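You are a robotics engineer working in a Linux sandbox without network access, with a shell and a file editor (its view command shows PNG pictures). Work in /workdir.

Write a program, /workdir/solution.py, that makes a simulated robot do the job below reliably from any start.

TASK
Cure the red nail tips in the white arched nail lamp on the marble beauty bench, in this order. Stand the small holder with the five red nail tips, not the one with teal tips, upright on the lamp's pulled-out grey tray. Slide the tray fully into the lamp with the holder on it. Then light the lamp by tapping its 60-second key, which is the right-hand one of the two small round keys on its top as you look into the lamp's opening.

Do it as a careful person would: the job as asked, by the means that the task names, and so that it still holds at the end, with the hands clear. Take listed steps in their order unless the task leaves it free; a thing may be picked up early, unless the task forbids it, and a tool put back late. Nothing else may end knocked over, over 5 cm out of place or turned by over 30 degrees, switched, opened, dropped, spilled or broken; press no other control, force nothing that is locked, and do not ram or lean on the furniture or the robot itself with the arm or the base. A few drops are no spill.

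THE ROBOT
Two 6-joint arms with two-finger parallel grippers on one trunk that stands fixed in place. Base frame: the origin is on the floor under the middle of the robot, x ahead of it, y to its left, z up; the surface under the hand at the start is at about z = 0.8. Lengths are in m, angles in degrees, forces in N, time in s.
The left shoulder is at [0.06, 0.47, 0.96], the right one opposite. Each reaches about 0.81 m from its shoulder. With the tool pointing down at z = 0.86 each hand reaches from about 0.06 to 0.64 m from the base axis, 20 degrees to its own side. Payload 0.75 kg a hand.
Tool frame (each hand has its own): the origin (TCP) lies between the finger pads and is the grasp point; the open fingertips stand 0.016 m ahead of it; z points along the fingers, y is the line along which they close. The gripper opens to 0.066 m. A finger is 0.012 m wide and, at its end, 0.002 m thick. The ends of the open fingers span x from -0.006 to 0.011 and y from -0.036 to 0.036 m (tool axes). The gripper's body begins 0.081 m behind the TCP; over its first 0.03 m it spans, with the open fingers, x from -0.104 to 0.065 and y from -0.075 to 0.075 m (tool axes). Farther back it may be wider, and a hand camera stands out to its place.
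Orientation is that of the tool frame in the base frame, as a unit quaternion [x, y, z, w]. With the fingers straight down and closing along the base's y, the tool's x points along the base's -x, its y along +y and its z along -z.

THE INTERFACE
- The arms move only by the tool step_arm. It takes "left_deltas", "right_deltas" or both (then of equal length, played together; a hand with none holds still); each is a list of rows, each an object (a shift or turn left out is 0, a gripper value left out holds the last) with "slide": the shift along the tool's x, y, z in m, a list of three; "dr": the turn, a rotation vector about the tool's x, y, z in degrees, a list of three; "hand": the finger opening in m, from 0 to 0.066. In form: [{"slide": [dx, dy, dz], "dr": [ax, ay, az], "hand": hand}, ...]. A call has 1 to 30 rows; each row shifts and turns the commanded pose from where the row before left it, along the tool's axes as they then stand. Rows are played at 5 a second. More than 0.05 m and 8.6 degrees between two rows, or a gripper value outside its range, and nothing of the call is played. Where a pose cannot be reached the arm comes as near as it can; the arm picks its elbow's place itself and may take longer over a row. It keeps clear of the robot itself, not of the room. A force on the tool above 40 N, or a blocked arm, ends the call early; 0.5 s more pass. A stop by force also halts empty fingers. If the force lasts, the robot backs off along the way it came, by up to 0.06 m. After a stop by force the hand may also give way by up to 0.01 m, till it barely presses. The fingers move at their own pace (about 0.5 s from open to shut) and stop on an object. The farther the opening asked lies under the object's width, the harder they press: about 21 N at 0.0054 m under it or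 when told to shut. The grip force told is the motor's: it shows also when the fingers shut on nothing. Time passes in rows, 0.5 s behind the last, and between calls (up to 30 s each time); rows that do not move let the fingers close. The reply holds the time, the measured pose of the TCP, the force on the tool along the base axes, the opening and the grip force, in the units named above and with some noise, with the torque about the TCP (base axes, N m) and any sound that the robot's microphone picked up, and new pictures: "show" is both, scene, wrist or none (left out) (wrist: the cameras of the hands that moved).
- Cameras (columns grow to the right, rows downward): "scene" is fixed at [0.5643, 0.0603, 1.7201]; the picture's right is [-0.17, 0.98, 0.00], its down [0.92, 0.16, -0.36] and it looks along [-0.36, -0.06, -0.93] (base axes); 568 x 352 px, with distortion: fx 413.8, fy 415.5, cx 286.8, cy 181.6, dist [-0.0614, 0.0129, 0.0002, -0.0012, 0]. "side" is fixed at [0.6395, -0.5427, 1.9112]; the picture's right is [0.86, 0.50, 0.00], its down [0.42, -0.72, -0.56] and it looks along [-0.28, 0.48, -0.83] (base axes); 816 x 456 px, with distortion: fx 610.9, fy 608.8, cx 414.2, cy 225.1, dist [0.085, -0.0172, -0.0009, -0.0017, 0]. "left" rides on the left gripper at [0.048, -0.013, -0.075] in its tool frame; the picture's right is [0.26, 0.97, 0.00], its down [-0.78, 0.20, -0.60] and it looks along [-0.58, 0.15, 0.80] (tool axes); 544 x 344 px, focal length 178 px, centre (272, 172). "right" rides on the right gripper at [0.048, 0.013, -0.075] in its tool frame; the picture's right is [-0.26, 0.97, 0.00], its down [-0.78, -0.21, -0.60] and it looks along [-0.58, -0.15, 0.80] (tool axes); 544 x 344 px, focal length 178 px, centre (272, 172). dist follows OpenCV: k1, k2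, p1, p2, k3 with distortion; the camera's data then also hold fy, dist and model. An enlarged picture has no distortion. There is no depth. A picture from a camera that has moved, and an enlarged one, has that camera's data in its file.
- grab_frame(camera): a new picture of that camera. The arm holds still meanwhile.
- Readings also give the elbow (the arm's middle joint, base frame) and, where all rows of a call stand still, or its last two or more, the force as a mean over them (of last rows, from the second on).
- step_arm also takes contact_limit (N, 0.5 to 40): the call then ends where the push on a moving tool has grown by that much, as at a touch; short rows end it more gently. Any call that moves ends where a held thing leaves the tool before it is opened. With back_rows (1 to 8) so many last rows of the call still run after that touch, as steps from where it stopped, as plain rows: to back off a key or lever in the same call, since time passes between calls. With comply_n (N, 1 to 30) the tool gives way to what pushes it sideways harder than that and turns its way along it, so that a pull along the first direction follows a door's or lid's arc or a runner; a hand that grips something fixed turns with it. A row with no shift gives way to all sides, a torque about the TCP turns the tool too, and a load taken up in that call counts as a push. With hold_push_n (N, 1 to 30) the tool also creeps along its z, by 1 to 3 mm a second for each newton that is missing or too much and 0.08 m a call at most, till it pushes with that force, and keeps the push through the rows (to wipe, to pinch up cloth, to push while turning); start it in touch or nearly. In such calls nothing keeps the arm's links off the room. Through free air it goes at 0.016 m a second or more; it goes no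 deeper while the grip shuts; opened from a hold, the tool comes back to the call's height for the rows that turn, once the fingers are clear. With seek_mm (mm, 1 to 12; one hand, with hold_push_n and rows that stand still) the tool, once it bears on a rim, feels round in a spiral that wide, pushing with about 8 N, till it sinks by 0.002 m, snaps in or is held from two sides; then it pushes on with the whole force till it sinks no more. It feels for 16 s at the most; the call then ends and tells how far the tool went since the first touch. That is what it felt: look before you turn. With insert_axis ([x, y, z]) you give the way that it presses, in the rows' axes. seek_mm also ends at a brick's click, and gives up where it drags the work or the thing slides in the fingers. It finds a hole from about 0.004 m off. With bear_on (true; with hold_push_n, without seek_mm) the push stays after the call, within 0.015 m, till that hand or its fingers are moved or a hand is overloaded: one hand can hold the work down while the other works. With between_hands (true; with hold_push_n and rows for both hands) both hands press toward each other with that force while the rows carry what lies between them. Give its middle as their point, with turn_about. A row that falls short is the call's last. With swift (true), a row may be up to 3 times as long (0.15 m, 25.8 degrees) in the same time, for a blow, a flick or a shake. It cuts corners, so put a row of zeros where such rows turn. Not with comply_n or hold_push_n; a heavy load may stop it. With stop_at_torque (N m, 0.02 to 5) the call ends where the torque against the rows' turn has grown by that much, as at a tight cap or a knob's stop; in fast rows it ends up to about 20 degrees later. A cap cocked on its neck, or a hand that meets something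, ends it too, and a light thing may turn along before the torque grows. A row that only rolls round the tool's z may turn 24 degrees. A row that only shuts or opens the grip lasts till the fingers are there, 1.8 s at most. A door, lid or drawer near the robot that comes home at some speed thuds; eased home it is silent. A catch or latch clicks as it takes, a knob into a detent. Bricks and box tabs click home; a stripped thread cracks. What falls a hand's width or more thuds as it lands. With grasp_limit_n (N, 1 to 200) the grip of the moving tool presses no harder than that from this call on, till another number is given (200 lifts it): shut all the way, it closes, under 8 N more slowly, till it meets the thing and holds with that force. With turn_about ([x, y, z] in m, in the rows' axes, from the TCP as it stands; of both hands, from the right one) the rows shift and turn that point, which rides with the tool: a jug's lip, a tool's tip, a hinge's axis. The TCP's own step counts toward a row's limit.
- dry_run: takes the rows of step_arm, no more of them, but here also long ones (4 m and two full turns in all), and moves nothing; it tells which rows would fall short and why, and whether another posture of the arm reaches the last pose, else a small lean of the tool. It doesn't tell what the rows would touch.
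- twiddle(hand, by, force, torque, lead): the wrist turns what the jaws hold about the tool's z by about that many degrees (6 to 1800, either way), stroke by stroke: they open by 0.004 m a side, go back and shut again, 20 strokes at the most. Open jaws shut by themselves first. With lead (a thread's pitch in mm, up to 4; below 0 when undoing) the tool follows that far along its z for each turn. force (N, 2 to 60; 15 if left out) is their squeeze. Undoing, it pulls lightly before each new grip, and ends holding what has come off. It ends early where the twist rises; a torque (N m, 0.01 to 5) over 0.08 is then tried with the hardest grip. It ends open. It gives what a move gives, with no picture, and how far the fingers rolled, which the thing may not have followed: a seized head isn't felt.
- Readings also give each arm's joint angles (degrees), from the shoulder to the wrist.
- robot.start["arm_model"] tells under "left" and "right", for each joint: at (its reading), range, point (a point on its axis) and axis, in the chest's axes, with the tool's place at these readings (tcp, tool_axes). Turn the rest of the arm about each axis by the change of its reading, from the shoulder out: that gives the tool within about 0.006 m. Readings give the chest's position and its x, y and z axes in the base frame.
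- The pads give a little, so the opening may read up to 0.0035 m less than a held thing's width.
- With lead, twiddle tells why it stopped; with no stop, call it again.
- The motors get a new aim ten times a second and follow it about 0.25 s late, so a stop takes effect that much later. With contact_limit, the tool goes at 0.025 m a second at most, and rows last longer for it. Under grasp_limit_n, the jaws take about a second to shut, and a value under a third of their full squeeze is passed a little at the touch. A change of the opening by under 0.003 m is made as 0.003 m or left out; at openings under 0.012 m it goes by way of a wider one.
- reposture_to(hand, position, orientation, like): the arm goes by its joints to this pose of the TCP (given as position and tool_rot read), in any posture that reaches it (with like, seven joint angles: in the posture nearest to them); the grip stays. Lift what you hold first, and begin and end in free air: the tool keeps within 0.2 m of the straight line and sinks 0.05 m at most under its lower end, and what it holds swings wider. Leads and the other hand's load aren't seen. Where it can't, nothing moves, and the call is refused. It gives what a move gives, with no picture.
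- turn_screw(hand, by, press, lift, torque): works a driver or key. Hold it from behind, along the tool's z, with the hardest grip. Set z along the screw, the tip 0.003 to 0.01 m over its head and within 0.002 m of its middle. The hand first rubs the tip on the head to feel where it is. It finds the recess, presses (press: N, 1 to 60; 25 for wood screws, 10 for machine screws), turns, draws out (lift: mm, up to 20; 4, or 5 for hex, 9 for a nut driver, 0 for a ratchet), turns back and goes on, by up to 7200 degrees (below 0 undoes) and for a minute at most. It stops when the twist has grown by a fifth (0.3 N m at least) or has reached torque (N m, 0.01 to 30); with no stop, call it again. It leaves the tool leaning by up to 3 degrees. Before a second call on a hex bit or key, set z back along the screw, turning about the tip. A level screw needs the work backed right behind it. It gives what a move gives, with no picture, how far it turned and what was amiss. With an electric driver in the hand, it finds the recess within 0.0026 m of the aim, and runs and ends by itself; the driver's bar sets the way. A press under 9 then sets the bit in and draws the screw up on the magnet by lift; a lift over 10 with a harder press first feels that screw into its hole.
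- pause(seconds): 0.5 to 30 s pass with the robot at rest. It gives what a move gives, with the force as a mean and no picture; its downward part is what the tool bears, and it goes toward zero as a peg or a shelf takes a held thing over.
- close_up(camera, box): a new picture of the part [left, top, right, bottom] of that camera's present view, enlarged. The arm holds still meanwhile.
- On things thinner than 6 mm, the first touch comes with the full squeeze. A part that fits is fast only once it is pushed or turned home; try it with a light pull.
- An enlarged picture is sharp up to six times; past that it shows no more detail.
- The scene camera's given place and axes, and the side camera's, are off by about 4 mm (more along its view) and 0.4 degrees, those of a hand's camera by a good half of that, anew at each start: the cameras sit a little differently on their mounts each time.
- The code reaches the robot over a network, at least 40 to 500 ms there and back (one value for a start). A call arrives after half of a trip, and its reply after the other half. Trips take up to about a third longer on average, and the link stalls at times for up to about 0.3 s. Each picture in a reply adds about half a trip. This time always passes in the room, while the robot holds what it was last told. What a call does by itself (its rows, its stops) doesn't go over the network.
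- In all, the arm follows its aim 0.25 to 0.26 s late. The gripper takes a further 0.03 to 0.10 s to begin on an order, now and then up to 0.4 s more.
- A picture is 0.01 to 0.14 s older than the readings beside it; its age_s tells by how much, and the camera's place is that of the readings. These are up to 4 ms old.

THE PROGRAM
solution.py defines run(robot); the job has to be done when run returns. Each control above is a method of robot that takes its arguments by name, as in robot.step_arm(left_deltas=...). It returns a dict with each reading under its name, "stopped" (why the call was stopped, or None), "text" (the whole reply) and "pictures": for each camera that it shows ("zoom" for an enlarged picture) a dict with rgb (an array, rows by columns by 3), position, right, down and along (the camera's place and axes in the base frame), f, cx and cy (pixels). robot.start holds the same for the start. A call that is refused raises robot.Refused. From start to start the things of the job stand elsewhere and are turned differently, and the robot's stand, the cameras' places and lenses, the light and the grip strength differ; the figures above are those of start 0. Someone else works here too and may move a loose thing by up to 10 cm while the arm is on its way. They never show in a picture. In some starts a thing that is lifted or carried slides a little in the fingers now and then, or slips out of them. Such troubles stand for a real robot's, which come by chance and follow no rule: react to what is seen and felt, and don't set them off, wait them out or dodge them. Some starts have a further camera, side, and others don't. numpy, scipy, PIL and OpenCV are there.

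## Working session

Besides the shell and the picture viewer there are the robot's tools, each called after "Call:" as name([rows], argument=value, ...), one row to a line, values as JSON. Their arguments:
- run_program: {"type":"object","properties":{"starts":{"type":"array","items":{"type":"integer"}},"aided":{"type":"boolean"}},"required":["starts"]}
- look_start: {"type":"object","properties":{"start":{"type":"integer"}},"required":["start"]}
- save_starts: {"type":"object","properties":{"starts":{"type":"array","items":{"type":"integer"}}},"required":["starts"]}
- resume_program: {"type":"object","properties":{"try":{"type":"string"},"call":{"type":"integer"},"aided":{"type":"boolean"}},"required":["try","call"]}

Start 0 reads:
time: 0.0
left_position: [0.263, 0.1231, 1.1059]
left_tool_rot: [0.0, 1.0, 0.004, -0.003]
left_ft_force: [0.6, 0.5, -0.4]
left_wrist_torque: [-0.06, -0.05, -0.01]
left_finger_gap: 0.0661
left_finger_force: 0.1
left_joint angles: [59.7, 9.9, 0.0, 68.5, 0.0, 102.2, 59.6]
left_elbow: [0.1159, 0.3748, 1.245]
right_position: [0.2719, -0.102, 1.0994]
right_tool_rot: [0.0, 1.0, -0.005, -0.002]
right_ft_force: [-0.7, -0.9, -1.1]
right_wrist_torque: [0.02, -0.03, 0.0]
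right_finger_gap: 0.0661
right_finger_force: 0.0
right_joint angles: [60.1, 14.8, 0.0, 62.9, 0.0, 103.1, 60.0]
right_elbow: [0.1268, -0.354, 1.2352]
chest position: [-0.0002, -0.0001, 0.9601]
chest axes: [[1.0, -0.0002, 0.0], [0.0002, 1.0, 0.0], [0.0, 0.0, 1.0]]
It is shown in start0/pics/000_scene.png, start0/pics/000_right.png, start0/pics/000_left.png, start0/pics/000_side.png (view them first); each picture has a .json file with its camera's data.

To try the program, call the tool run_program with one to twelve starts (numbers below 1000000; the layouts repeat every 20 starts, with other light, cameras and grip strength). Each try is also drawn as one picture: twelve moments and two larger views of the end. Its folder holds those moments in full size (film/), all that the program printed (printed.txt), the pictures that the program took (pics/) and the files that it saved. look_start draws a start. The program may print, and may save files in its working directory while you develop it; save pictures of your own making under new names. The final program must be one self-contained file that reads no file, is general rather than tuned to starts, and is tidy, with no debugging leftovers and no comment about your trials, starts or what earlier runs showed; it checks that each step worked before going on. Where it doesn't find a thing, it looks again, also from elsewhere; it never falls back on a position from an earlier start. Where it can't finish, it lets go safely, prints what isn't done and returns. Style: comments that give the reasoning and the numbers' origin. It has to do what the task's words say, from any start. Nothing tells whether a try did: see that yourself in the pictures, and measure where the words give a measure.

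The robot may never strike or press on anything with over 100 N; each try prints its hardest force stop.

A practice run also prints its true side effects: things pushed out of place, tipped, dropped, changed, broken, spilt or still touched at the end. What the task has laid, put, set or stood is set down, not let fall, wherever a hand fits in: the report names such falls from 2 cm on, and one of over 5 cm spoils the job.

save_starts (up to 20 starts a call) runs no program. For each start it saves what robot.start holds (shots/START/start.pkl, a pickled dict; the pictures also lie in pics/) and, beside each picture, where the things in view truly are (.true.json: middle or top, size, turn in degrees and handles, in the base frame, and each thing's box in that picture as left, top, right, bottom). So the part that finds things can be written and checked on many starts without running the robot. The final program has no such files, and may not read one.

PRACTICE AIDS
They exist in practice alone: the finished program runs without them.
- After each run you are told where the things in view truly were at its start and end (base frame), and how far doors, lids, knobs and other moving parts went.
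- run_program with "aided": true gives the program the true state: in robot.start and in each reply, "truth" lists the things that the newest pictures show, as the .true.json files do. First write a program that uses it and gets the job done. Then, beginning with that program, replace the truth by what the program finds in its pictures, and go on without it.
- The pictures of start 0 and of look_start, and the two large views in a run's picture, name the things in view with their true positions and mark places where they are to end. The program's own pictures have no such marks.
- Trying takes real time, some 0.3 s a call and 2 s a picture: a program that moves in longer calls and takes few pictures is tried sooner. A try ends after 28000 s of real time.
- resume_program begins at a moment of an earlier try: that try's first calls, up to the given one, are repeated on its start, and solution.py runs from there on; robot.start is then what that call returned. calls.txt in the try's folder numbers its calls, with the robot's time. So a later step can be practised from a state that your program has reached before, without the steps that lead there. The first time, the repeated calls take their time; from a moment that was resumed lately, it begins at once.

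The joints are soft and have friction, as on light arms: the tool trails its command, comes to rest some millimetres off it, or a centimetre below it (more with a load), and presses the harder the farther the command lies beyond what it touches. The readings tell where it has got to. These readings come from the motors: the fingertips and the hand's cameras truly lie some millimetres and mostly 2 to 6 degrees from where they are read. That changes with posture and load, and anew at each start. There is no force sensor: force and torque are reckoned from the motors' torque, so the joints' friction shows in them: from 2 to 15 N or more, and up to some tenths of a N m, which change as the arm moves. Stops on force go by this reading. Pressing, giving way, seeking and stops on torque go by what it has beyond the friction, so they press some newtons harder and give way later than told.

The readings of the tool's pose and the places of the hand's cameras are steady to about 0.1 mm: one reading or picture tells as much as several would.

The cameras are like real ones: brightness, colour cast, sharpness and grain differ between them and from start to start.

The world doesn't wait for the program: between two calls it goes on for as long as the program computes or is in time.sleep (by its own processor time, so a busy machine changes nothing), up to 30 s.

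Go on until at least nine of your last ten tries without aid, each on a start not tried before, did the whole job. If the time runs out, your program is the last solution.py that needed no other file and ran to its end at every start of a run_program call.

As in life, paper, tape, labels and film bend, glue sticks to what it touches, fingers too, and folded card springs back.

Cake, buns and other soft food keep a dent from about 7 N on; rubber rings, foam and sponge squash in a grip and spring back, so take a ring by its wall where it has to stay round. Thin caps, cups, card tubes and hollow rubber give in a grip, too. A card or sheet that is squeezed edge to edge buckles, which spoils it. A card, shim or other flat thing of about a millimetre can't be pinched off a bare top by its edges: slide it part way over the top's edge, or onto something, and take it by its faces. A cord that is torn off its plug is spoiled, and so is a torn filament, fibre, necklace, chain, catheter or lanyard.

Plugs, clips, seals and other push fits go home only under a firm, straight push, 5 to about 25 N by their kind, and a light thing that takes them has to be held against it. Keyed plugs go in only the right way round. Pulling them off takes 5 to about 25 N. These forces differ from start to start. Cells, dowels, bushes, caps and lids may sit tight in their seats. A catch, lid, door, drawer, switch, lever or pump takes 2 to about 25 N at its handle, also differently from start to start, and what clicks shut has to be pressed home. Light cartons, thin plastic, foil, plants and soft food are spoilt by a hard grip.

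```bash
cd /workdir; ls -laR . | head -50; cat start0/pics/*.json; nproc; python3 -V; pip list 2>/dev/null
```

```text
.:
total 16
drwxr-xr-x  4 agent agent 4096 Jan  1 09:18 .
drwxr-xr-x 22 root  root  4096 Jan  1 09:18 ..
drwxr-xr-x  2 agent agent 4096 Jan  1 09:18 pics
drwxr-xr-x  3 agent agent 4096 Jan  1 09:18 start0

./pics:
total 8
drwxr-xr-x 2 agent agent 4096 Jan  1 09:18 .
drwxr-xr-x 4 agent agent 4096 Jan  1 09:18 ..

./start0:
total 12
drwxr-xr-x 3 agent agent 4096 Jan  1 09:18 .
drwxr-xr-x 4 agent agent 4096 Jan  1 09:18 ..
drwxr-xr-x 2 agent agent 4096 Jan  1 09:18 pics

./start0/pics:
total 1372
drwxr-xr-x 2 agent agent   4096 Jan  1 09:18 .
drwxr-xr-x 3 agent agent   4096 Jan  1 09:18 ..
-rw-r--r-- 1 agent agent    195 Jan  1  1970 000_left.json
-rw-r--r-- 1 agent agent 292596 Jan  1  1970 000_left.png
-rw-r--r-- 1 agent agent    199 Jan  1  1970 000_right.json
-rw-r--r-- 1 agent agent 251213 Jan  1  1970 000_right.png
-rw-r--r-- 1 agent agent    277 Jan  1  1970 000_scene.json
-rw-r--r-- 1 agent agent 293943 Jan  1  1970 000_scene.png
-rw-r--r-- 1 agent agent    277 Jan  1  1970 000_side.json
-rw-r--r-- 1 agent agent 535551 Jan  1  1970 000_side.png
{"position": [0.215, 0.1096, 1.1808], "right": [-0.2549, 0.9669, 0.0101], "down": [0.7787, 0.199, 0.5951], "along": [0.5733, 0.1596, -0.8037], "f": 178.4, "cx": 272.0, "cy": 172.0, "age_s": 0.03}{"position": [0.2242, -0.0893, 1.1748], "right": [0.256, 0.9667, -0.0114], "down": [0.7787, -0.1992, 0.595], "along": [0.5728, -0.1611, -0.8037], "f": 178.4, "cx": 272.0, "cy": 172.0, "age_s": 0.034}{"position": [0.5643, 0.0603, 1.7201], "right": [-0.1749, 0.9846, 0.0], "down": [0.9181, 0.1631, -0.3613], "along": [-0.3558, -0.0632, -0.9324], "f": 413.8, "cx": 286.8, "cy": 181.6, "fy": 415.5, "dist": [-0.0614, 0.0129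, 0.0002, -0.0012, 0], "model": "radial", "age_s": 0.074}{"position": [0.6395, -0.5427, 1.9112], "right": [0.8636, 0.5042, 0.0], "down": [0.4176, -0.7152, -0.5604], "along": [-0.2826, 0.4839, -0.8282], "f": 610.9, "cx": 414.2, "cy": 225.1, "fy": 608.8, "dist": [0.085, -0.0172, -0.0009, -0.0017, 0], "model": "radial", "age_s": 0.098}2
Python 3.13.15
```

View /workdir/start0/pics/000_scene.png

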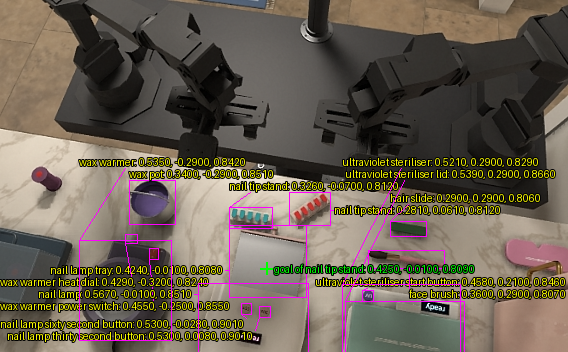

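View /workdir/start0/pics/000_side.png

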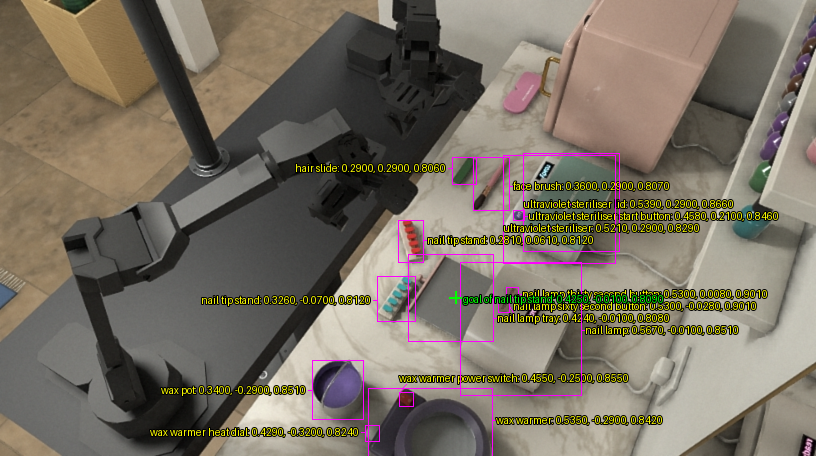

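View /workdir/start0/pics/000_left.png

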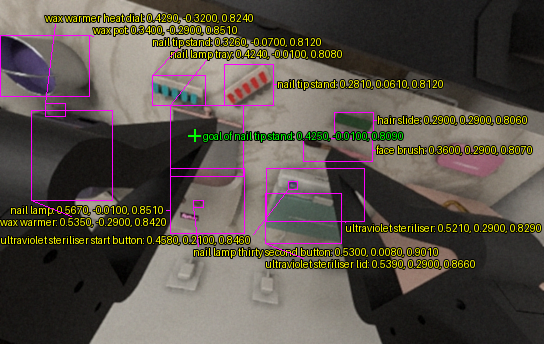

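View /workdir/start0/pics/000_right.png

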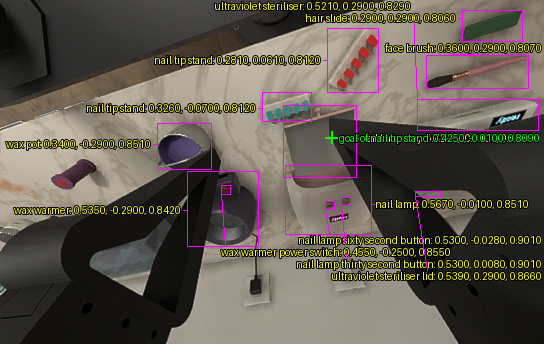

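Call:
save_starts(starts=[0,1,2,3,4,5,6,7,8,9,10,11,12,13,14,15,16,17,18,19])

```text
shots/0: start.pkl, pics/000_scene.true.json, pics/000_right.true.json, pics/000_left.true.json, pics/000_side.true.json
shots/1: start.pkl, pics/000_scene.true.json, pics/000_right.true.json, pics/000_left.true.json, pics/000_side.true.json
shots/2: start.pkl, pics/000_scene.true.json, pics/000_right.true.json, pics/000_left.true.json, pics/000_side.true.json
shots/3: start.pkl, pics/000_scene.true.json, pics/000_right.true.json, pics/000_left.true.json, pics/000_side.true.json
shots/4: start.pkl, pics/000_scene.true.json, pics/000_right.true.json, pics/000_left.true.json, pics/000_side.true.json
shots/5: start.pkl, pics/000_scene.true.json, pics/000_right.true.json, pics/000_left.true.json, pics/000_side.true.json
shots/6: start.pkl, pics/000_scene.true.json, pics/000_right.true.json, pics/000_left.true.json, pics/000_side.true.json
shots/7: start.pkl, pics/000_scene.true.json, pics/000_right.true.json, pics/000_left.true.json, pics/000_side.true.json
shots/8: start.pkl, pics/000_scene.true.json, pics/000_right.true.json, pics/000_left.true.json, pics/000_side.true.json
shots/9: start.pkl, pics/000_scene.true.json, pics/000_right.true.json, pics/000_left.true.json, pics/000_side.true.json
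shots/10: start.pkl, pics/000_scene.true.json, pics/000_right.true.json, pics/000_left.true.json, pics/000_side.true.json
shots/11: start.pkl, pics/000_scene.true.json, pics/000_right.true.json, pics/000_left.true.json, pics/000_side.true.json
shots/12: start.pkl, pics/000_scene.true.json, pics/000_right.true.json, pics/000_left.true.json, pics/000_side.true.json
shots/13: start.pkl, pics/000_scene.true.json, pics/000_right.true.json, pics/000_left.true.json, pics/000_side.true.json
shots/14: start.pkl, pics/000_scene.true.json, pics/000_right.true.json, pics/000_left.true.json, pics/000_side.true.json
shots/15: start.pkl, pics/000_scene.true.json, pics/000_right.true.json, pics/000_left.true.json, pics/000_side.true.json
shots/16: start.pkl, pics/000_scene.true.json, pics/000_right.true.json, pics/000_left.true.json, pics/000_side.true.json
shots/17: start.pkl, pics/000_scene.true.json, pics/000_right.true.json, pics/000_left.true.json, pics/000_side.true.json
shots/18: start.pkl, pics/000_scene.true.json, pics/000_right.true.json, pics/000_left.true.json, pics/000_side.true.json
shots/19: start.pkl, pics/000_scene.true.json, pics/000_right.true.json, pics/000_left.true.json, pics/000_side.true.json
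```

```bash
cd /workdir; ls shots/0 shots/0/pics; cat shots/0/pics/000_scene.true.json; python3 -c "
import pickle
s=pickle.load(open('shots/0/start.pkl','rb'))
for k,v in s.items():
    if k=='pictures':
        for c,p in v.items(): print(c,{a:(b.shape if a=='rgb' else b) for a,b in p.items()})
    else: print(k,repr(v))
"; python3 -c "import numpy, scipy, cv2, PIL; print(numpy.__version__, scipy.__version__, cv2.__version__, PIL.__version__)"; python3 -c "import matplotlib"; python3 -c "import sklearn"; python3 -c "import torch"
```

```text
shots/0:
pics
start.pkl

shots/0/pics:
000_left.json
000_left.png
000_left.true.json
000_right.json
000_right.png
000_right.true.json
000_scene.json
000_scene.png
000_scene.true.json
000_side.json
000_side.png
000_side.true.json
{"time_s": 0.0, "things": [{"name": "nail tip stand", "centre": [0.281, 0.061, 0.812], "size": [0.096, 0.032, 0.024], "yaw": -45.0, "tilt": 0, "foot_top_z": [0.8, 0.824], "box": [289, 192, 330, 225]}, {"name": "nail lamp tray inside", "top": [0.425, -0.01, 0.809], "size": [0.14, 0.1], "yaw": -90.0}, {"name": "nail lamp tray", "centre": [0.424, -0.01, 0.808], "handles": [[0.343, -0.01, 0.814]], "moves": "slides", "axis": [-1.0, 0.0, 0.0], "now": 0.115, "shut_open": [0.0, 0.115], "box": [229, 225, 306, 297]}, {"name": "nail lamp sixty second button", "centre": [0.53, -0.028, 0.901], "handles": [[0.53, -0.028, 0.904]], "moves": "slides", "axis": [0.0, 0.0, -1.0], "now": -0.0, "shut_open": [0.0, 0.003], "box": [241, 303, 251, 314]}, {"name": "nail tip stand", "centre": [0.326, -0.07, 0.812], "size": [0.096, 0.032, 0.024], "yaw": -90.0, "tilt": 0, "foot_top_z": [0.8, 0.824], "box": [229, 207, 272, 228]}, {"name": "wax pot", "centre": [0.34, -0.29, 0.851], "size": [0.092, 0.086, 0.101], "yaw": -90.0, "tilt": 0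, "foot_top_z": [0.8, 0.901], "box": [129, 180, 175, 224]}, {"name": "ultraviolet steriliser start button", "centre": [0.458, 0.21, 0.846], "handles": [[0.458, 0.21, 0.85]], "moves": "slides", "axis": [0.0, 0.0, -1.0], "now": -0.0, "shut_open": [0.0, 0.003], "box": [362, 290, 373, 301]}, {"name": "wax warmer power switch", "centre": [0.455, -0.25, 0.855], "handles": [[0.448, -0.25, 0.859]], "moves": "turns", "axis": [0.0, -1.0, 0.0], "pivot": [0.455, -0.25, 0.854], "now": -7.0, "shut_open": [-7.0, 7.0], "box": [149, 248, 158, 259]}, {"name": "nail lamp thirty second button", "centre": [0.53, 0.008, 0.901], "handles": [[0.53, 0.008, 0.904]], "moves": "slides", "axis": [0.0, 0.0, -1.0], "now": -0.0, "shut_open": [0.0, 0.003], "box": [259, 306, 270, 317]}, {"name": "hair slide", "centre": [0.29, 0.29, 0.806], "size": [0.082, 0.022, 0.012], "yaw": -90.0, "tilt": 0, "foot_top_z": [0.8, 0.812], "box": [390, 221, 426, 236]}, {"name": "face brush", "centre": [0.36, 0.29, 0.807], "size": [0.17, 0.014, 0.014], "yaw": -90.0, "tilt": 0, "foot_top_z": [0.8, 0.814], "box": [368, 250, 444, 268]}, {"name": "wax warmer heat dial", "centre": [0.429, -0.32, 0.824], "handles": [[0.427, -0.32, 0.824]], "moves": "turns", "axis": [1.0, 0.0, 0.0], "pivot": [0.438, -0.32, 0.824], "now": 0.0, "shut_open": [0.0, 90.0], "box": [125, 234, 137, 243]}, {"name": "nail lamp", "centre": [0.567, -0.01, 0.851], "size": [0.208, 0.154, 0.103], "yaw": -90.0, "tilt": 0, "foot_top_z": [0.8, 0.903], "box": [198, 283, 308, 369]}, {"name": "ultraviolet steriliser lid", "centre": [0.539, 0.29, 0.866], "handles": [[0.468, 0.29, 0.866]], "moves": "turns", "axis": [0.0, 1.0, 0.0], "pivot": [0.604, 0.29, 0.86], "now": -0.0, "shut_open": [0.0, 100.0], "box": [345, 301, 464, 368]}, {"name": "ultraviolet steriliser", "centre":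 [0.521, 0.29, 0.829], "size": [0.225, 0.162, 0.059], "yaw": -90.0, "tilt": 0, "foot_top_z": [0.8, 0.859], "box": [342, 284, 460, 365]}, {"name": "wax warmer", "centre": [0.535, -0.29, 0.842], "size": [0.163, 0.194, 0.085], "yaw": -90.0, "tilt": 0, "foot_top_z": [0.8, 0.885], "box": [79, 240, 171, 340]}]}stopped None
text 'time: 0.0\nleft_position: [0.263, 0.1231, 1.1059]\nleft_tool_rot: [0.0, 1.0, 0.004, -0.003]\nleft_ft_force: [0.6, 0.5, -0.4]\nleft_wrist_torque: [-0.06, -0.05, -0.01]\nleft_finger_gap: 0.0661\nleft_finger_force: 0.1\nleft_joint angles: [59.7, 9.9, 0.0, 68.5, 0.0, 102.2, 59.6]\nleft_elbow: [0.1159, 0.3748, 1.245]\nright_position: [0.2719, -0.102, 1.0994]\nright_tool_rot: [0.0, 1.0, -0.005, -0.002]\nright_ft_force: [-0.7, -0.9, -1.1]\nright_wrist_torque: [0.02, -0.03, 0.0]\nright_finger_gap: 0.0661\nright_finger_force: 0.0\nright_joint angles: [60.1, 14.8, 0.0, 62.9, 0.0, 103.1, 60.0]\nright_elbow: [0.1268, -0.354, 1.2352]\nchest position: [-0.0002, -0.0001, 0.9601]\nchest axes: [[1.0, -0.0002, 0.0], [0.0002, 1.0, 0.0], [0.0, 0.0, 1.0]]'
time 0.0
left_position [0.263, 0.1231, 1.1059]
left_tool_rot [0.0, 1.0, 0.004, -0.003]
left_ft_force [0.6, 0.5, -0.4]
left_wrist_torque [-0.06, -0.05, -0.01]
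left_finger_gap 0.0661
left_finger_force 0.1
left_joint angles [59.7, 9.9, 0.0, 68.5, 0.0, 102.2, 59.6]
left_elbow [0.1159, 0.3748, 1.245]
right_position [0.2719, -0.102, 1.0994]
right_tool_rot [0.0, 1.0, -0.005, -0.002]
right_ft_force [-0.7, -0.9, -1.1]
right_wrist_torque [0.02, -0.03, 0.0]
right_finger_gap 0.0661
right_finger_force 0.0
right_joint angles [60.1, 14.8, 0.0, 62.9, 0.0, 103.1, 60.0]
right_elbow [0.1268, -0.354, 1.2352]
chest position [-0.0002, -0.0001, 0.9601]
chest axes [[1.0, -0.0002, 0.0], [0.0002, 1.0, 0.0], [0.0, 0.0, 1.0]]
scene {'position': array([0.5643, 0.0603, 1.7201]), 'right': array([-0.1749,  0.9846,  0.    ]), 'down': array([ 0.9181,  0.1631, -0.3613]), 'along': array([-0.3558, -0.0632, -0.9324]), 'f': 413.8, 'cx': 286.8, 'cy': 181.6, 'fy': 415.5, 'dist': array([-0.0614,  0.0129,  0.0002, -0.0012,  0.    ]), 'model': 'radial', 'age_s': 0.074, 'rgb': (352, 568, 3)}
right {'position': array([ 0.2242, -0.0893,  1.1748]), 'right': array([ 0.256 ,  0.9667, -0.0114]), 'down': array([ 0.7787, -0.1992,  0.595 ]), 'along': array([ 0.5728, -0.1611, -0.8037]), 'f': 178.4, 'cx': 272.0, 'cy': 172.0, 'age_s': 0.034, 'rgb': (344, 544, 3)}
left {'position': array([0.215 , 0.1096, 1.1808]), 'right': array([-0.2549,  0.9669,  0.0101]), 'down': array([0.7787, 0.199 , 0.5951]), 'along': array([ 0.5733,  0.1596, -0.8037]), 'f': 178.4, 'cx': 272.0, 'cy': 172.0, 'age_s': 0.03, 'rgb': (344, 544, 3)}
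side {'position': array([ 0.6395, -0.5427,  1.9112]), 'right': array([0.8636, 0.5042, 0.    ]), 'down': array([ 0.4176, -0.7152, -0.5604]), 'along': array([-0.2826,  0.4839, -0.8282]), 'f': 610.9, 'cx': 414.2, 'cy': 225.1, 'fy': 608.8, 'dist': array([ 0.085 , -0.0172, -0.0009, -0.0017,  0.    ]), 'model': 'radial', 'age_s': 0.098, 'rgb': (456, 816, 3)}
arm_model {'left': {'at': [59.66, 9.88, 0.0, 68.55, 0.03, 102.21, 59.58], 'range': [[-175.0, 175.0], [-104.0, 70.0], [0.0, 0.0], [2.0, 178.0], [-175.0, 175.0], [-105.0, 126.0], [-175.0, 175.0]], 'point': [[0.06, 0.47, -0.0481], [0.06, 0.47, 0.0], [0.06, 0.47, 0.0], [0.1156, 0.375, 0.2853], [0.2146, 0.2059, 0.3255], [0.2641, 0.1213, 0.3455], [0.2635, 0.1223, 0.2408]], 'axis': [[0.0, 0.0, -1.0], [0.863, 0.5052, 0.0], [0.0, 0.0, 0.0], [0.863, 0.5052, 0.0], [-0.4949, 0.8455, -0.2006], [0.8631, 0.5051, -0.0004], [0.006, -0.0093, 0.9999]], 'slides': [False, False, False, False, False, False, False], 'tcp': [0.263, 0.1232, 0.1458], 'tool_axes': [[-1.0, 0.0006, 0.0052], [0.0006, 1.0, 0.0093], [-0.0052, 0.0093, -0.9999]]}, 'right': {'at': [60.07, 14.76, 0.0, 62.9, 0.02, 103.05, 60.01], 'range': [[-175.0, 175.0], [-104.0, 70.0], [0.0, 0.0], [2.0, 178.0], [-175.0, 175.0], [-105.0, 126.0], [-175.0, 175.0]], 'point': [[0.06, -0.47, -0.048], [0.06, -0.47, 0.0], [0.06, -0.47, 0.0], [0.1269, -0.3539, 0.2749], [0.2243, -0.1845, 0.3177], [0.2731, -0.0999, 0.339], [0.2724, -0.101, 0.2343]], 'axis': [[0.0, 0.0, 1.0], [-0.8666, 0.4989, 0.0], [0.0, 0.0, 0.0], [-0.8666, 0.4989, 0.0], [0.4874, 0.8466, 0.2137], [-0.8667, 0.4989, 0.0004], [-0.0065, -0.0106, -0.9999]], 'slides': [False, False, False, False, False, False, False], 'tcp': [0.2719, -0.102, 0.1393], 'tool_axes': [[-1.0, -0.0004, 0.0058], [-0.0004, 0.9999, -0.0106], [-0.0058, -0.0106, -0.9999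]]}}
2.3.5 1.16.1 4.12.0 12.3.0Traceback (most recent call last):
  File "<string>", line 1, in <module>
    import matplotlib
ModuleNotFoundError: No module named 'matplotlib'
Traceback (most recent call last):
  File "<string>", line 1, in <module>
    import sklearn
ModuleNotFoundError: No module named 'sklearn'
Traceback (most recent call last):
  File "<string>", line 1, in <module>
    import torch
ModuleNotFoundError: No module named 'torch'
```

```bash
cd /workdir; mkdir -p dev; cat > dev/summ.py <<'E'
import json,glob,pickle,sys
import numpy as np
for s in range(20):
    th={}
    L=[]
    for f in glob.glob(f'shots/{s}/pics/*.true.json'):
        for t in json.load(open(f))['things']:
            k=(t['name'],tuple(t.get('centre',t.get('top'))))
            th[k]=t
    st=pickle.load(open(f'shots/{s}/start.pkl','rb'))
    print('==',s,list(st['pictures']),st['left_position'],st['right_position'],st['chest position'], st['pictures']['scene']['position'],st['pictures']['scene']['rgb'].shape,st['pictures']['left']['rgb'].shape,st['pictures']['left']['f'])
    for k,t in sorted(th.items()):
        if 'nail' in k[0]:
            print('  ',{a:b for a,b in t.items() if a not in('box','moves','tilt')})
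    print('   others',[(k[0],k[1][:2]) for k in sorted(th) if 'nail' not in k[0] and 'size' in th[k]])
E
python3 dev/summ.py | cut -c1-330 | head -90
```

```text
== 0 ['scene', 'right', 'left', 'side'] [0.263, 0.1231, 1.1059] [0.2719, -0.102, 1.0994] [-0.0002, -0.0001, 0.9601] [0.5643 0.0603 1.7201] (352, 568, 3) (344, 544, 3) 178.4
   {'name': 'nail lamp', 'centre': [0.567, -0.01, 0.851], 'size': [0.208, 0.154, 0.103], 'yaw': -90.0, 'foot_top_z': [0.8, 0.903]}
   {'name': 'nail lamp sixty second button', 'centre': [0.53, -0.028, 0.901], 'handles': [[0.53, -0.028, 0.904]], 'axis': [0.0, 0.0, -1.0], 'now': -0.0, 'shut_open': [0.0, 0.003]}
   {'name': 'nail lamp thirty second button', 'centre': [0.53, 0.008, 0.901], 'handles': [[0.53, 0.008, 0.904]], 'axis': [0.0, 0.0, -1.0], 'now': -0.0, 'shut_open': [0.0, 0.003]}
   {'name': 'nail lamp tray', 'centre': [0.424, -0.01, 0.808], 'handles': [[0.343, -0.01, 0.814]], 'axis': [-1.0, 0.0, 0.0], 'now': 0.115, 'shut_open': [0.0, 0.115]}
   {'name': 'nail lamp tray inside', 'top': [0.425, -0.01, 0.809], 'size': [0.14, 0.1], 'yaw': -90.0}
   {'name': 'nail tip stand', 'centre': [0.281, 0.061, 0.812], 'size': [0.096, 0.032, 0.024], 'yaw': -45.0, 'foot_top_z': [0.8, 0.824]}
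   {'name': 'nail tip stand', 'centre': [0.326, -0.07, 0.812], 'size': [0.096, 0.032, 0.024], 'yaw': -90.0, 'foot_top_z': [0.8, 0.824]}
   others [('face brush', (0.36, 0.29)), ('hair slide', (0.29, 0.29)), ('ultraviolet steriliser', (0.521, 0.29)), ('wax pot', (0.34, -0.29)), ('wax warmer', (0.535, -0.29))]
== 1 ['scene', 'right', 'left', 'side'] [0.2792, 0.0785, 1.0939] [0.3103, -0.1703, 1.0803] [0.0, 0.0, 0.96] [ 0.5698 -0.1557  1.7028] (352, 568, 3) (344, 544, 3) 178.4
   {'name': 'nail lamp', 'centre': [0.567, -0.06, 0.851], 'size': [0.208, 0.154, 0.103], 'yaw': -90.0, 'foot_top_z': [0.8, 0.903]}
   {'name': 'nail lamp sixty second button', 'centre': [0.53, -0.078, 0.901], 'handles': [[0.53, -0.078, 0.904]], 'axis': [0.0, 0.0, -1.0], 'now': -0.0, 'shut_open': [0.0, 0.003]}
   {'name': 'nail lamp thirty second button', 'centre': [0.53, -0.042, 0.901], 'handles': [[0.53, -0.042, 0.904]], 'axis': [0.0, 0.0, -1.0], 'now': -0.0, 'shut_open': [0.0, 0.003]}
   {'name': 'nail lamp tray', 'centre': [0.424, -0.06, 0.808], 'handles': [[0.343, -0.06, 0.814]], 'axis': [-1.0, 0.0, 0.0], 'now': 0.115, 'shut_open': [0.0, 0.115]}
   {'name': 'nail lamp tray inside', 'top': [0.425, -0.06, 0.809], 'size': [0.14, 0.1], 'yaw': -90.0}
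   {'name': 'nail tip stand', 'centre': [0.235, -0.12, 0.812], 'size': [0.096, 0.032, 0.024], 'yaw': -90.0, 'foot_top_z': [0.8, 0.824]}
   {'name': 'nail tip stand', 'centre': [0.313, -0.025, 0.812], 'size': [0.096, 0.032, 0.024], 'yaw': 96.0, 'foot_top_z': [0.8, 0.824]}
   others [('face brush', (0.36, 0.24)), ('hair slide', (0.29, 0.24)), ('ultraviolet steriliser', (0.521, 0.24)), ('wax pot', (0.34, -0.34)), ('wax warmer', (0.535, -0.34))]
== 2 ['scene', 'right', 'left', 'side'] [0.2711, 0.1049, 1.0593] [0.2734, -0.0956, 1.0596] [0.0, -0.0001, 0.96] [ 0.4384 -0.0264  1.7404] (352, 568, 3) (344, 544, 3) 178.4
   {'name': 'nail lamp', 'centre': [0.567, -0.01, 0.851], 'size': [0.208, 0.154, 0.103], 'yaw': -90.0, 'foot_top_z': [0.8, 0.903]}
   {'name': 'nail lamp sixty second button', 'centre': [0.53, -0.028, 0.901], 'handles': [[0.53, -0.028, 0.904]], 'axis': [0.0, 0.0, -1.0], 'now': -0.0, 'shut_open': [0.0, 0.003]}
   {'name': 'nail lamp thirty second button', 'centre': [0.53, 0.008, 0.901], 'handles': [[0.53, 0.008, 0.904]], 'axis': [0.0, 0.0, -1.0], 'now': -0.0, 'shut_open': [0.0, 0.003]}
   {'name': 'nail lamp tray', 'centre': [0.424, -0.01, 0.808], 'handles': [[0.343, -0.01, 0.814]], 'axis': [-1.0, 0.0, 0.0], 'now': 0.115, 'shut_open': [0.0, 0.115]}
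   {'name': 'nail lamp tray inside', 'top': [0.425, -0.01, 0.809], 'size': [0.14, 0.1], 'yaw': -90.0}
   {'name': 'nail tip stand', 'centre': [0.29, 0.061, 0.812], 'size': [0.096, 0.032, 0.024], 'yaw': -90.0, 'foot_top_z': [0.8, 0.824]}
   {'name': 'nail tip stand', 'centre': [0.397, 0.092, 0.812], 'size': [0.096, 0.032, 0.024], 'yaw': -5.0, 'foot_top_z': [0.8, 0.824]}
   others [('face brush', (0.36, 0.29)), ('hair slide', (0.29, 0.29)), ('ultraviolet steriliser', (0.521, 0.29)), ('wax pot', (0.34, -0.29)), ('wax warmer', (0.535, -0.29))]
== 3 ['scene', 'right', 'left', 'side'] [0.3051, 0.1806, 1.0987] [0.2647, -0.1186, 1.0876] [0.0, -0.0, 0.96] [ 0.5123 -0.1051  1.717 ] (352, 568, 3) (344, 544, 3) 178.4
   {'name': 'nail lamp', 'centre': [0.567, -0.01, 0.851], 'size': [0.208, 0.154, 0.103], 'yaw': -90.0, 'foot_top_z': [0.8, 0.903]}
   {'name': 'nail lamp sixty second button', 'centre': [0.53, -0.028, 0.901], 'handles': [[0.53, -0.028, 0.904]], 'axis': [0.0, 0.0, -1.0], 'now': -0.0, 'shut_open': [0.0, 0.003]}
   {'name': 'nail lamp thirty second button', 'centre': [0.53, 0.008, 0.901], 'handles': [[0.53, 0.008, 0.904]], 'axis': [0.0, 0.0, -1.0], 'now': -0.0, 'shut_open': [0.0, 0.003]}
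   {'name': 'nail lamp tray', 'centre': [0.424, -0.01, 0.808], 'handles': [[0.343, -0.01, 0.814]], 'axis': [-1.0, 0.0, 0.0], 'now': 0.115, 'shut_open': [0.0, 0.115]}
   {'name': 'nail lamp tray inside', 'top': [0.425, -0.01, 0.809], 'size': [0.14, 0.1], 'yaw': -90.0}
   {'name': 'nail tip stand', 'centre': [0.29, 0.054, 0.812], 'size': [0.096, 0.032, 0.024], 'yaw': -90.0, 'foot_top_z': [0.8, 0.824]}
   {'name': 'nail tip stand', 'centre': [0.337, 0.159, 0.812], 'size': [0.096, 0.032, 0.024], 'yaw': -19.0, 'foot_top_z': [0.8, 0.824]}
   others [('face brush', (0.36, 0.29)), ('hair slide', (0.29, 0.29)), ('ultraviolet steriliser', (0.521, 0.29)), ('wax pot', (0.34, -0.29))]
== 4 ['scene', 'right', 'left', 'side'] [0.3174, 0.1577, 1.0597] [0.2682, -0.1104, 1.1066] [0.0001, -0.0003, 0.9598] [0.2204 0.1229 1.78  ] (352, 568, 3) (344, 544, 3) 178.4
   {'name': 'nail lamp', 'centre': [0.567, -0.01, 0.851], 'size': [0.208, 0.154, 0.103], 'yaw': -90.0, 'foot_top_z': [0.8, 0.903]}
   {'name': 'nail lamp sixty second button', 'centre': [0.53, -0.028, 0.901], 'handles': [[0.53, -0.028, 0.904]], 'axis': [0.0, 0.0, -1.0], 'now': -0.0, 'shut_open': [0.0, 0.003]}
   {'name': 'nail lamp thirty second button', 'centre': [0.53, 0.008, 0.901], 'handles': [[0.53, 0.008, 0.904]], 'axis': [0.0, 0.0, -1.0], 'now': -0.0, 'shut_open': [0.0, 0.003]}
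   {'name': 'nail lamp tray', 'centre': [0.424, -0.01, 0.808], 'handles': [[0.343, -0.01, 0.814]], 'axis': [-1.0, 0.0, 0.0], 'now': 0.115, 'shut_open': [0.0, 0.115]}
   {'name': 'nail lamp tray inside', 'top': [0.425, -0.01, 0.809], 'size': [0.14, 0.1], 'yaw': -90.0}
   {'name': 'nail tip stand', 'centre': [0.267, 0.142, 0.812], 'size': [0.096, 0.032, 0.024], 'yaw': 109.0, 'foot_top_z': [0.8, 0.824]}
   {'name': 'nail tip stand', 'centre': [0.29, 0.021, 0.812], 'size': [0.096, 0.032, 0.024], 'yaw': -90.0, 'foot_top_z': [0.8, 0.824]}
   others [('face brush', (0.36, 0.29)), ('hair slide', (0.29, 0.29)), ('ultraviolet steriliser', (0.521, 0.29)), ('wax pot', (0.34, -0.29))]
== 5 ['scene', 'right', 'left', 'side'] [0.3269, 0.1366, 1.0593] [0.3255, -0.14, 1.0591] [0.0001, -0.0, 0.9599] [ 0.1443 -0.1443  1.7403] (352, 568, 3) (344, 544, 3) 178.4
   {'name': 'nail lamp', 'centre': [0.617, -0.01, 0.851], 'size': [0.208, 0.154, 0.103], 'yaw': -90.0, 'foot_top_z': [0.8, 0.903]}
   {'name': 'nail lamp sixty second button', 'centre': [0.58, -0.028, 0.901], 'handles': [[0.58, -0.028, 0.904]], 'axis': [0.0, 0.0, -1.0], 'now': -0.0, 'shut_open': [0.0, 0.003]}
   {'name': 'nail lamp thirty second button', 'centre': [0.58, 0.008, 0.901], 'handles': [[0.58, 0.008, 0.904]], 'axis': [0.0, 0.0, -1.0], 'now': -0.0, 'shut_open': [0.0, 0.003]}
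   {'name': 'nail lamp tray', 'centre': [0.474, -0.01, 0.808], 'handles': [[0.393, -0.01, 0.814]], 'axis': [-1.0, 0.0, 0.0], 'now': 0.115, 'shut_open': [0.0, 0.115]}
   {'name': 'nail lamp tray inside', 'top': [0.475, -0.01, 0.809], 'size': [0.14, 0.1], 'yaw': -90.0}
   {'name': 'nail tip stand', 'centre': [0.322, 0.141, 0.812], 'size': [0.096, 0.032, 0.024], 'yaw': -68.0, 'foot_top_z': [0.8, 0.824]}
   {'name': 'nail tip stand', 'centre': [0.34, 0.004, 0.812], 'size': [0.096, 0.032, 0.024], 'yaw': -90.0, 'foot_top_z': [0.8, 0.824]}
   others [('face brush', (0.41, 0.29)), ('hair slide', (0.34, 0.29)), ('ultraviolet steriliser', (0.571, 0.29)), ('wax pot', (0.39, -0.29)), ('wax warmer', (0.585, -0.29))]
== 6 ['scene', 'right', 'left', 'side'] [0.3194, 0.1535, 1.0598] [0.2811, -0.0717, 1.0809] [-0.0001, 0.0001, 0.96] [0.045  0.055  1.7616] (352, 568, 3) (344, 544, 3) 178.4
   {'name': 'nail lamp', 'centre': [0.567, -0.01, 0.851], 'size': [0.208, 0.154, 0.103], 'yaw': -90.0, 'foot_top_z': [0.8, 0.903]}
   {'name': 'nail lamp sixty second button', 'centre': [0.53, -0.028, 0.901], 'handles': [[0.53, -0.028, 0.904]], 'axis': [0.0, 0.0, -1.0], 'now': -0.0, 'shut_open': [0.0, 0.003]}
   {'name': 'nail lamp thirty second button', 'centre': [0.53, 0.008, 0.901], 'handles': [[0.53, 0.008, 0.904]], 'axis': [0.0, 0.0, -1.0], 'now': -0.0, 'shut_open': [0.0, 0.003]}
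   {'name': 'nail lamp tray', 'centre': [0.424, -0.01, 0.808], 'handles': [[0.343, -0.01, 0.814]], 'axis': [-1.0, 0.0, 0.0], 'now': 0.115, 'shut_open': [0.0, 0.115]}
   {'name': 'nail lamp tray inside', 'top': [0.425, -0.01, 0.809], 'size': [0.14, 0.1], 'yaw': -90.0}
   {'name': 'nail tip stand', 'centre': [0.265, 0.182, 0.812], 'size': [0.096, 0.032, 0.024], 'yaw': -50.0, 'foot_top_z': [0.8, 0.824]}
   {'name': 'nail tip stand', 'centre': [0.29, 0.032, 0.812], 'size': [0.096, 0.032, 0.024], 'yaw': -90.0, 'foot_top_z': [0.8, 0.824]}
   others [('face brush', (0.36, 0.29)), ('hair slide', (0.29, 0.29)), ('ultraviolet steriliser', (0.521, 0.29)), ('wax pot', (0.34, -0.29)), ('wax warmer', (0.535, -0.29))]
== 7 ['scene', 'right', 'left', 'side'] [0.2757, 0.0908, 1.0586] [0.2703, -0.1044, 1.0595] [-0.0001, 0.0001, 0.9601] [ 0.3987 -0.0793  1.7537] (352, 568, 3) (344, 544, 3) 178.4
   {'name': 'nail lamp', 'centre': [0.567, -0.01, 0.851], 'size': [0.208, 0.154, 0.103], 'yaw': -90.0, 'foot_top_z': [0.8, 0.903]}
   {'name': 'nail lamp sixty second button', 'centre': [0.53, -0.028, 0.901], 'handles': [[0.53, -0.028, 0.904]], 'axis': [0.0, 0.0, -1.0], 'now': -0.0, 'shut_open': [0.0, 0.003]}
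   {'name': 'nail lamp thirty second button', 'centre': [0.53, 0.008, 0.901], 'handles': [[0.53, 0.008, 0.904]], 'axis': [0.0, 0.0, -1.0], 'now': -0.0, 'shut_open': [0.0, 0.003]}
   {'name': 'nail lamp tray', 'centre': [0.424, -0.01, 0.808], 'handles': [[0.343, -0.01, 0.814]], 'axis': [-1.0, 0.0, 0.0], 'now': 0.115, 'shut_open': [0.0, 0.115]}
   {'name': 'nail lamp tray inside', 'top': [0.425, -0.01, 0.809], 'size': [0.14, 0.1], 'yaw': -90.0}
   {'name': 'nail tip stand', 'centre': [0.29, -0.152, 0.812], 'size': [0.096, 0.032, 0.024], 'yaw': -90.0, 'foot_top_z': [0.8, 0.824]}
   {'name': 'nail tip stand', 'centre': [0.306, 0.07, 0.812], 'size': [0.096, 0.032, 0.024], 'yaw': 162.0, 'foot_top_z': [0.8, 0.824]}
   others [('face brush', (0.36, 0.29)), ('hair slide', (0.29, 0.29)), ('ultraviolet steriliser', (0.521, 0.29)), ('wax pot', (0.34, -0.29)), ('wax warmer', (0.535, -0.29))]
== 8 ['scene', 'right', 'left', 'side'] [0.3034, 0.1831, 1.1034] [0.2845, -0.0593, 1.0939] [0.0001, 0.0, 0.9601] [ 0.4657 -0.0593  1.726 ] (352, 568, 3) (344, 544, 3) 178.4
   {'name': 'nail lamp', 'centre': [0.567, 0.04, 0.851], 'size': [0.208, 0.154, 0.103], 'yaw': -90.0, 'foot_top_z': [0.8, 0.903]}
   {'name': 'nail lamp sixty second button', 'centre': [0.53, 0.022, 0.901], 'handles': [[0.53, 0.022, 0.904]], 'axis': [0.0, 0.0, -1.0], 'now': -0.0, 'shut_open': [0.0, 0.003]}
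   {'name': 'nail lamp thirty second button', 'centre': [0.53, 0.058, 0.901], 'handles': [[0.53, 0.058, 0.904]], 'axis': [0.0, 0.0, -1.0], 'now': -0.0, 'shut_open': [0.0, 0.003]}
   {'name': 'nail lamp tray', 'centre': [0.424, 0.04, 0.808], 'handles': [[0.343, 0.04, 0.814]], 'axis': [-1.0, 0.0, 0.0], 'now': 0.115, 'shut_open': [0.0, 0.115]}
   {'name': 'nail lamp tray inside', 'top': [0.425, 0.04, 0.809], 'size': [0.14, 0.1], 'yaw': -90.0}
   {'name': 'nail tip stand', 'centre': [0.29, 0.015, 0.812], 'size': [0.096, 0.032, 0.024], 'yaw': -90.0, 'foot_top_z': [0.8, 0.824]}
   {'name': 'nail tip stand', 'centre': [0.398, 0.15, 0.812], 'size': [0.096, 0.032, 0.024], 'yaw': 14.0, 'foot_top_z': [0.8, 0.824]}
   others [('face brush', (0.36, 0.34)), ('hair slide', (0.29, 0.34)), ('ultraviolet steriliser', (0.521, 0.34)), ('wax pot', (0.34, -0.24)), ('wax warmer', (0.535, -0.24))]
== 9 ['scene', 'right', 'left', 'side'] [0.2835, 0.0615, 1.0827] [0.3239, -0.143, 1.0601] [-0.0002, -0.0, 0.9599] [ 0.6479 -0.0568  2.068 ] (352, 568, 3) (344, 544, 3) 178.4
   {'name': 'nail lamp', 'centre': [0.617, -0.06, 0.851], 'size': [0.208, 0.154, 0.103], 'yaw': -90.0, 'foot_top_z': [0.8, 0.903]}
   {'name': 'nail lamp sixty second button', 'centre': [0.58, -0.078, 0.901], 'handles': [[0.58, -0.078, 0.904]], 'axis': [0.0, 0.0, -1.0], 'now': -0.0, 'shut_open': [0.0, 0.003]}
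   {'name': 'nail lamp thirty second button', 'centre': [0.58, -0.042, 0.901], 'handles': [[0.58, -0.042, 0.904]], 'axis': [0.0, 0.0, -1.0], 'now': -0.0, 'shut_open': [0.0, 0.003]}
   {'name': 'nail lamp tray', 'centre': [0.474, -0.06, 0.808], 'handles': [[0.393, -0.06, 0.814]], 'axis': [-1.0, 0.0, 0.0], 'now': 0.115, 'shut_open': [0.0, 0.115]}
   {'name': 'nail lamp tray inside', 'top': [0.475, -0.06, 0.809], 'size': [0.14, 0.1], 'yaw': -90.0}
   {'name': 'nail tip stand', 'centre': [0.286, -0.12, 0.812], 'size': [0.096, 0.032, 0.024], 'yaw': -90.0, 'foot_top_z': [0.8, 0.824]}
   {'name': 'nail tip stand', 'centre': [0.378, 0.045, 0.812], 'size': [0.096, 0.032, 0.024], 'yaw': 170.0, 'foot_top_z': [0.8, 0.824]}
   others [('face brush', (0.41, 0.24)), ('hair slide', (0.34, 0.24)), ('ultraviolet steriliser', (0.571, 0.24)), ('wax pot', (0.39, -0.34)), ('wax warmer', (0.585, -0.34))]Exception ignored on flushing sys.stdout:
BrokenPipeError: [Errno 32] Broken pipe
```

```bash
cd /workdir; cat > dev/mont.py <<'E'
import pickle,cv2,numpy as np
for part in range(2):
    ims=[]
    for s in range(part*10,part*10+10):
        st=pickle.load(open(f'shots/{s}/start.pkl','rb'))
        im=st['pictures']['scene']['rgb'][:,:,::-1].copy()
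        im=cv2.resize(im,(568,352))
        cv2.putText(im,str(s),(5,25),0,0.8,(0,255,255),2)
        ims.append(im)
    ims+= [np.zeros_like(ims[0])]*2
    cv2.imwrite(f'dev/m{part}.png',np.vstack([np.hstack(ims[i*3:i*3+3]) for i in range(4)]))
E
python3 dev/mont.py
```

```text
(no output)
```

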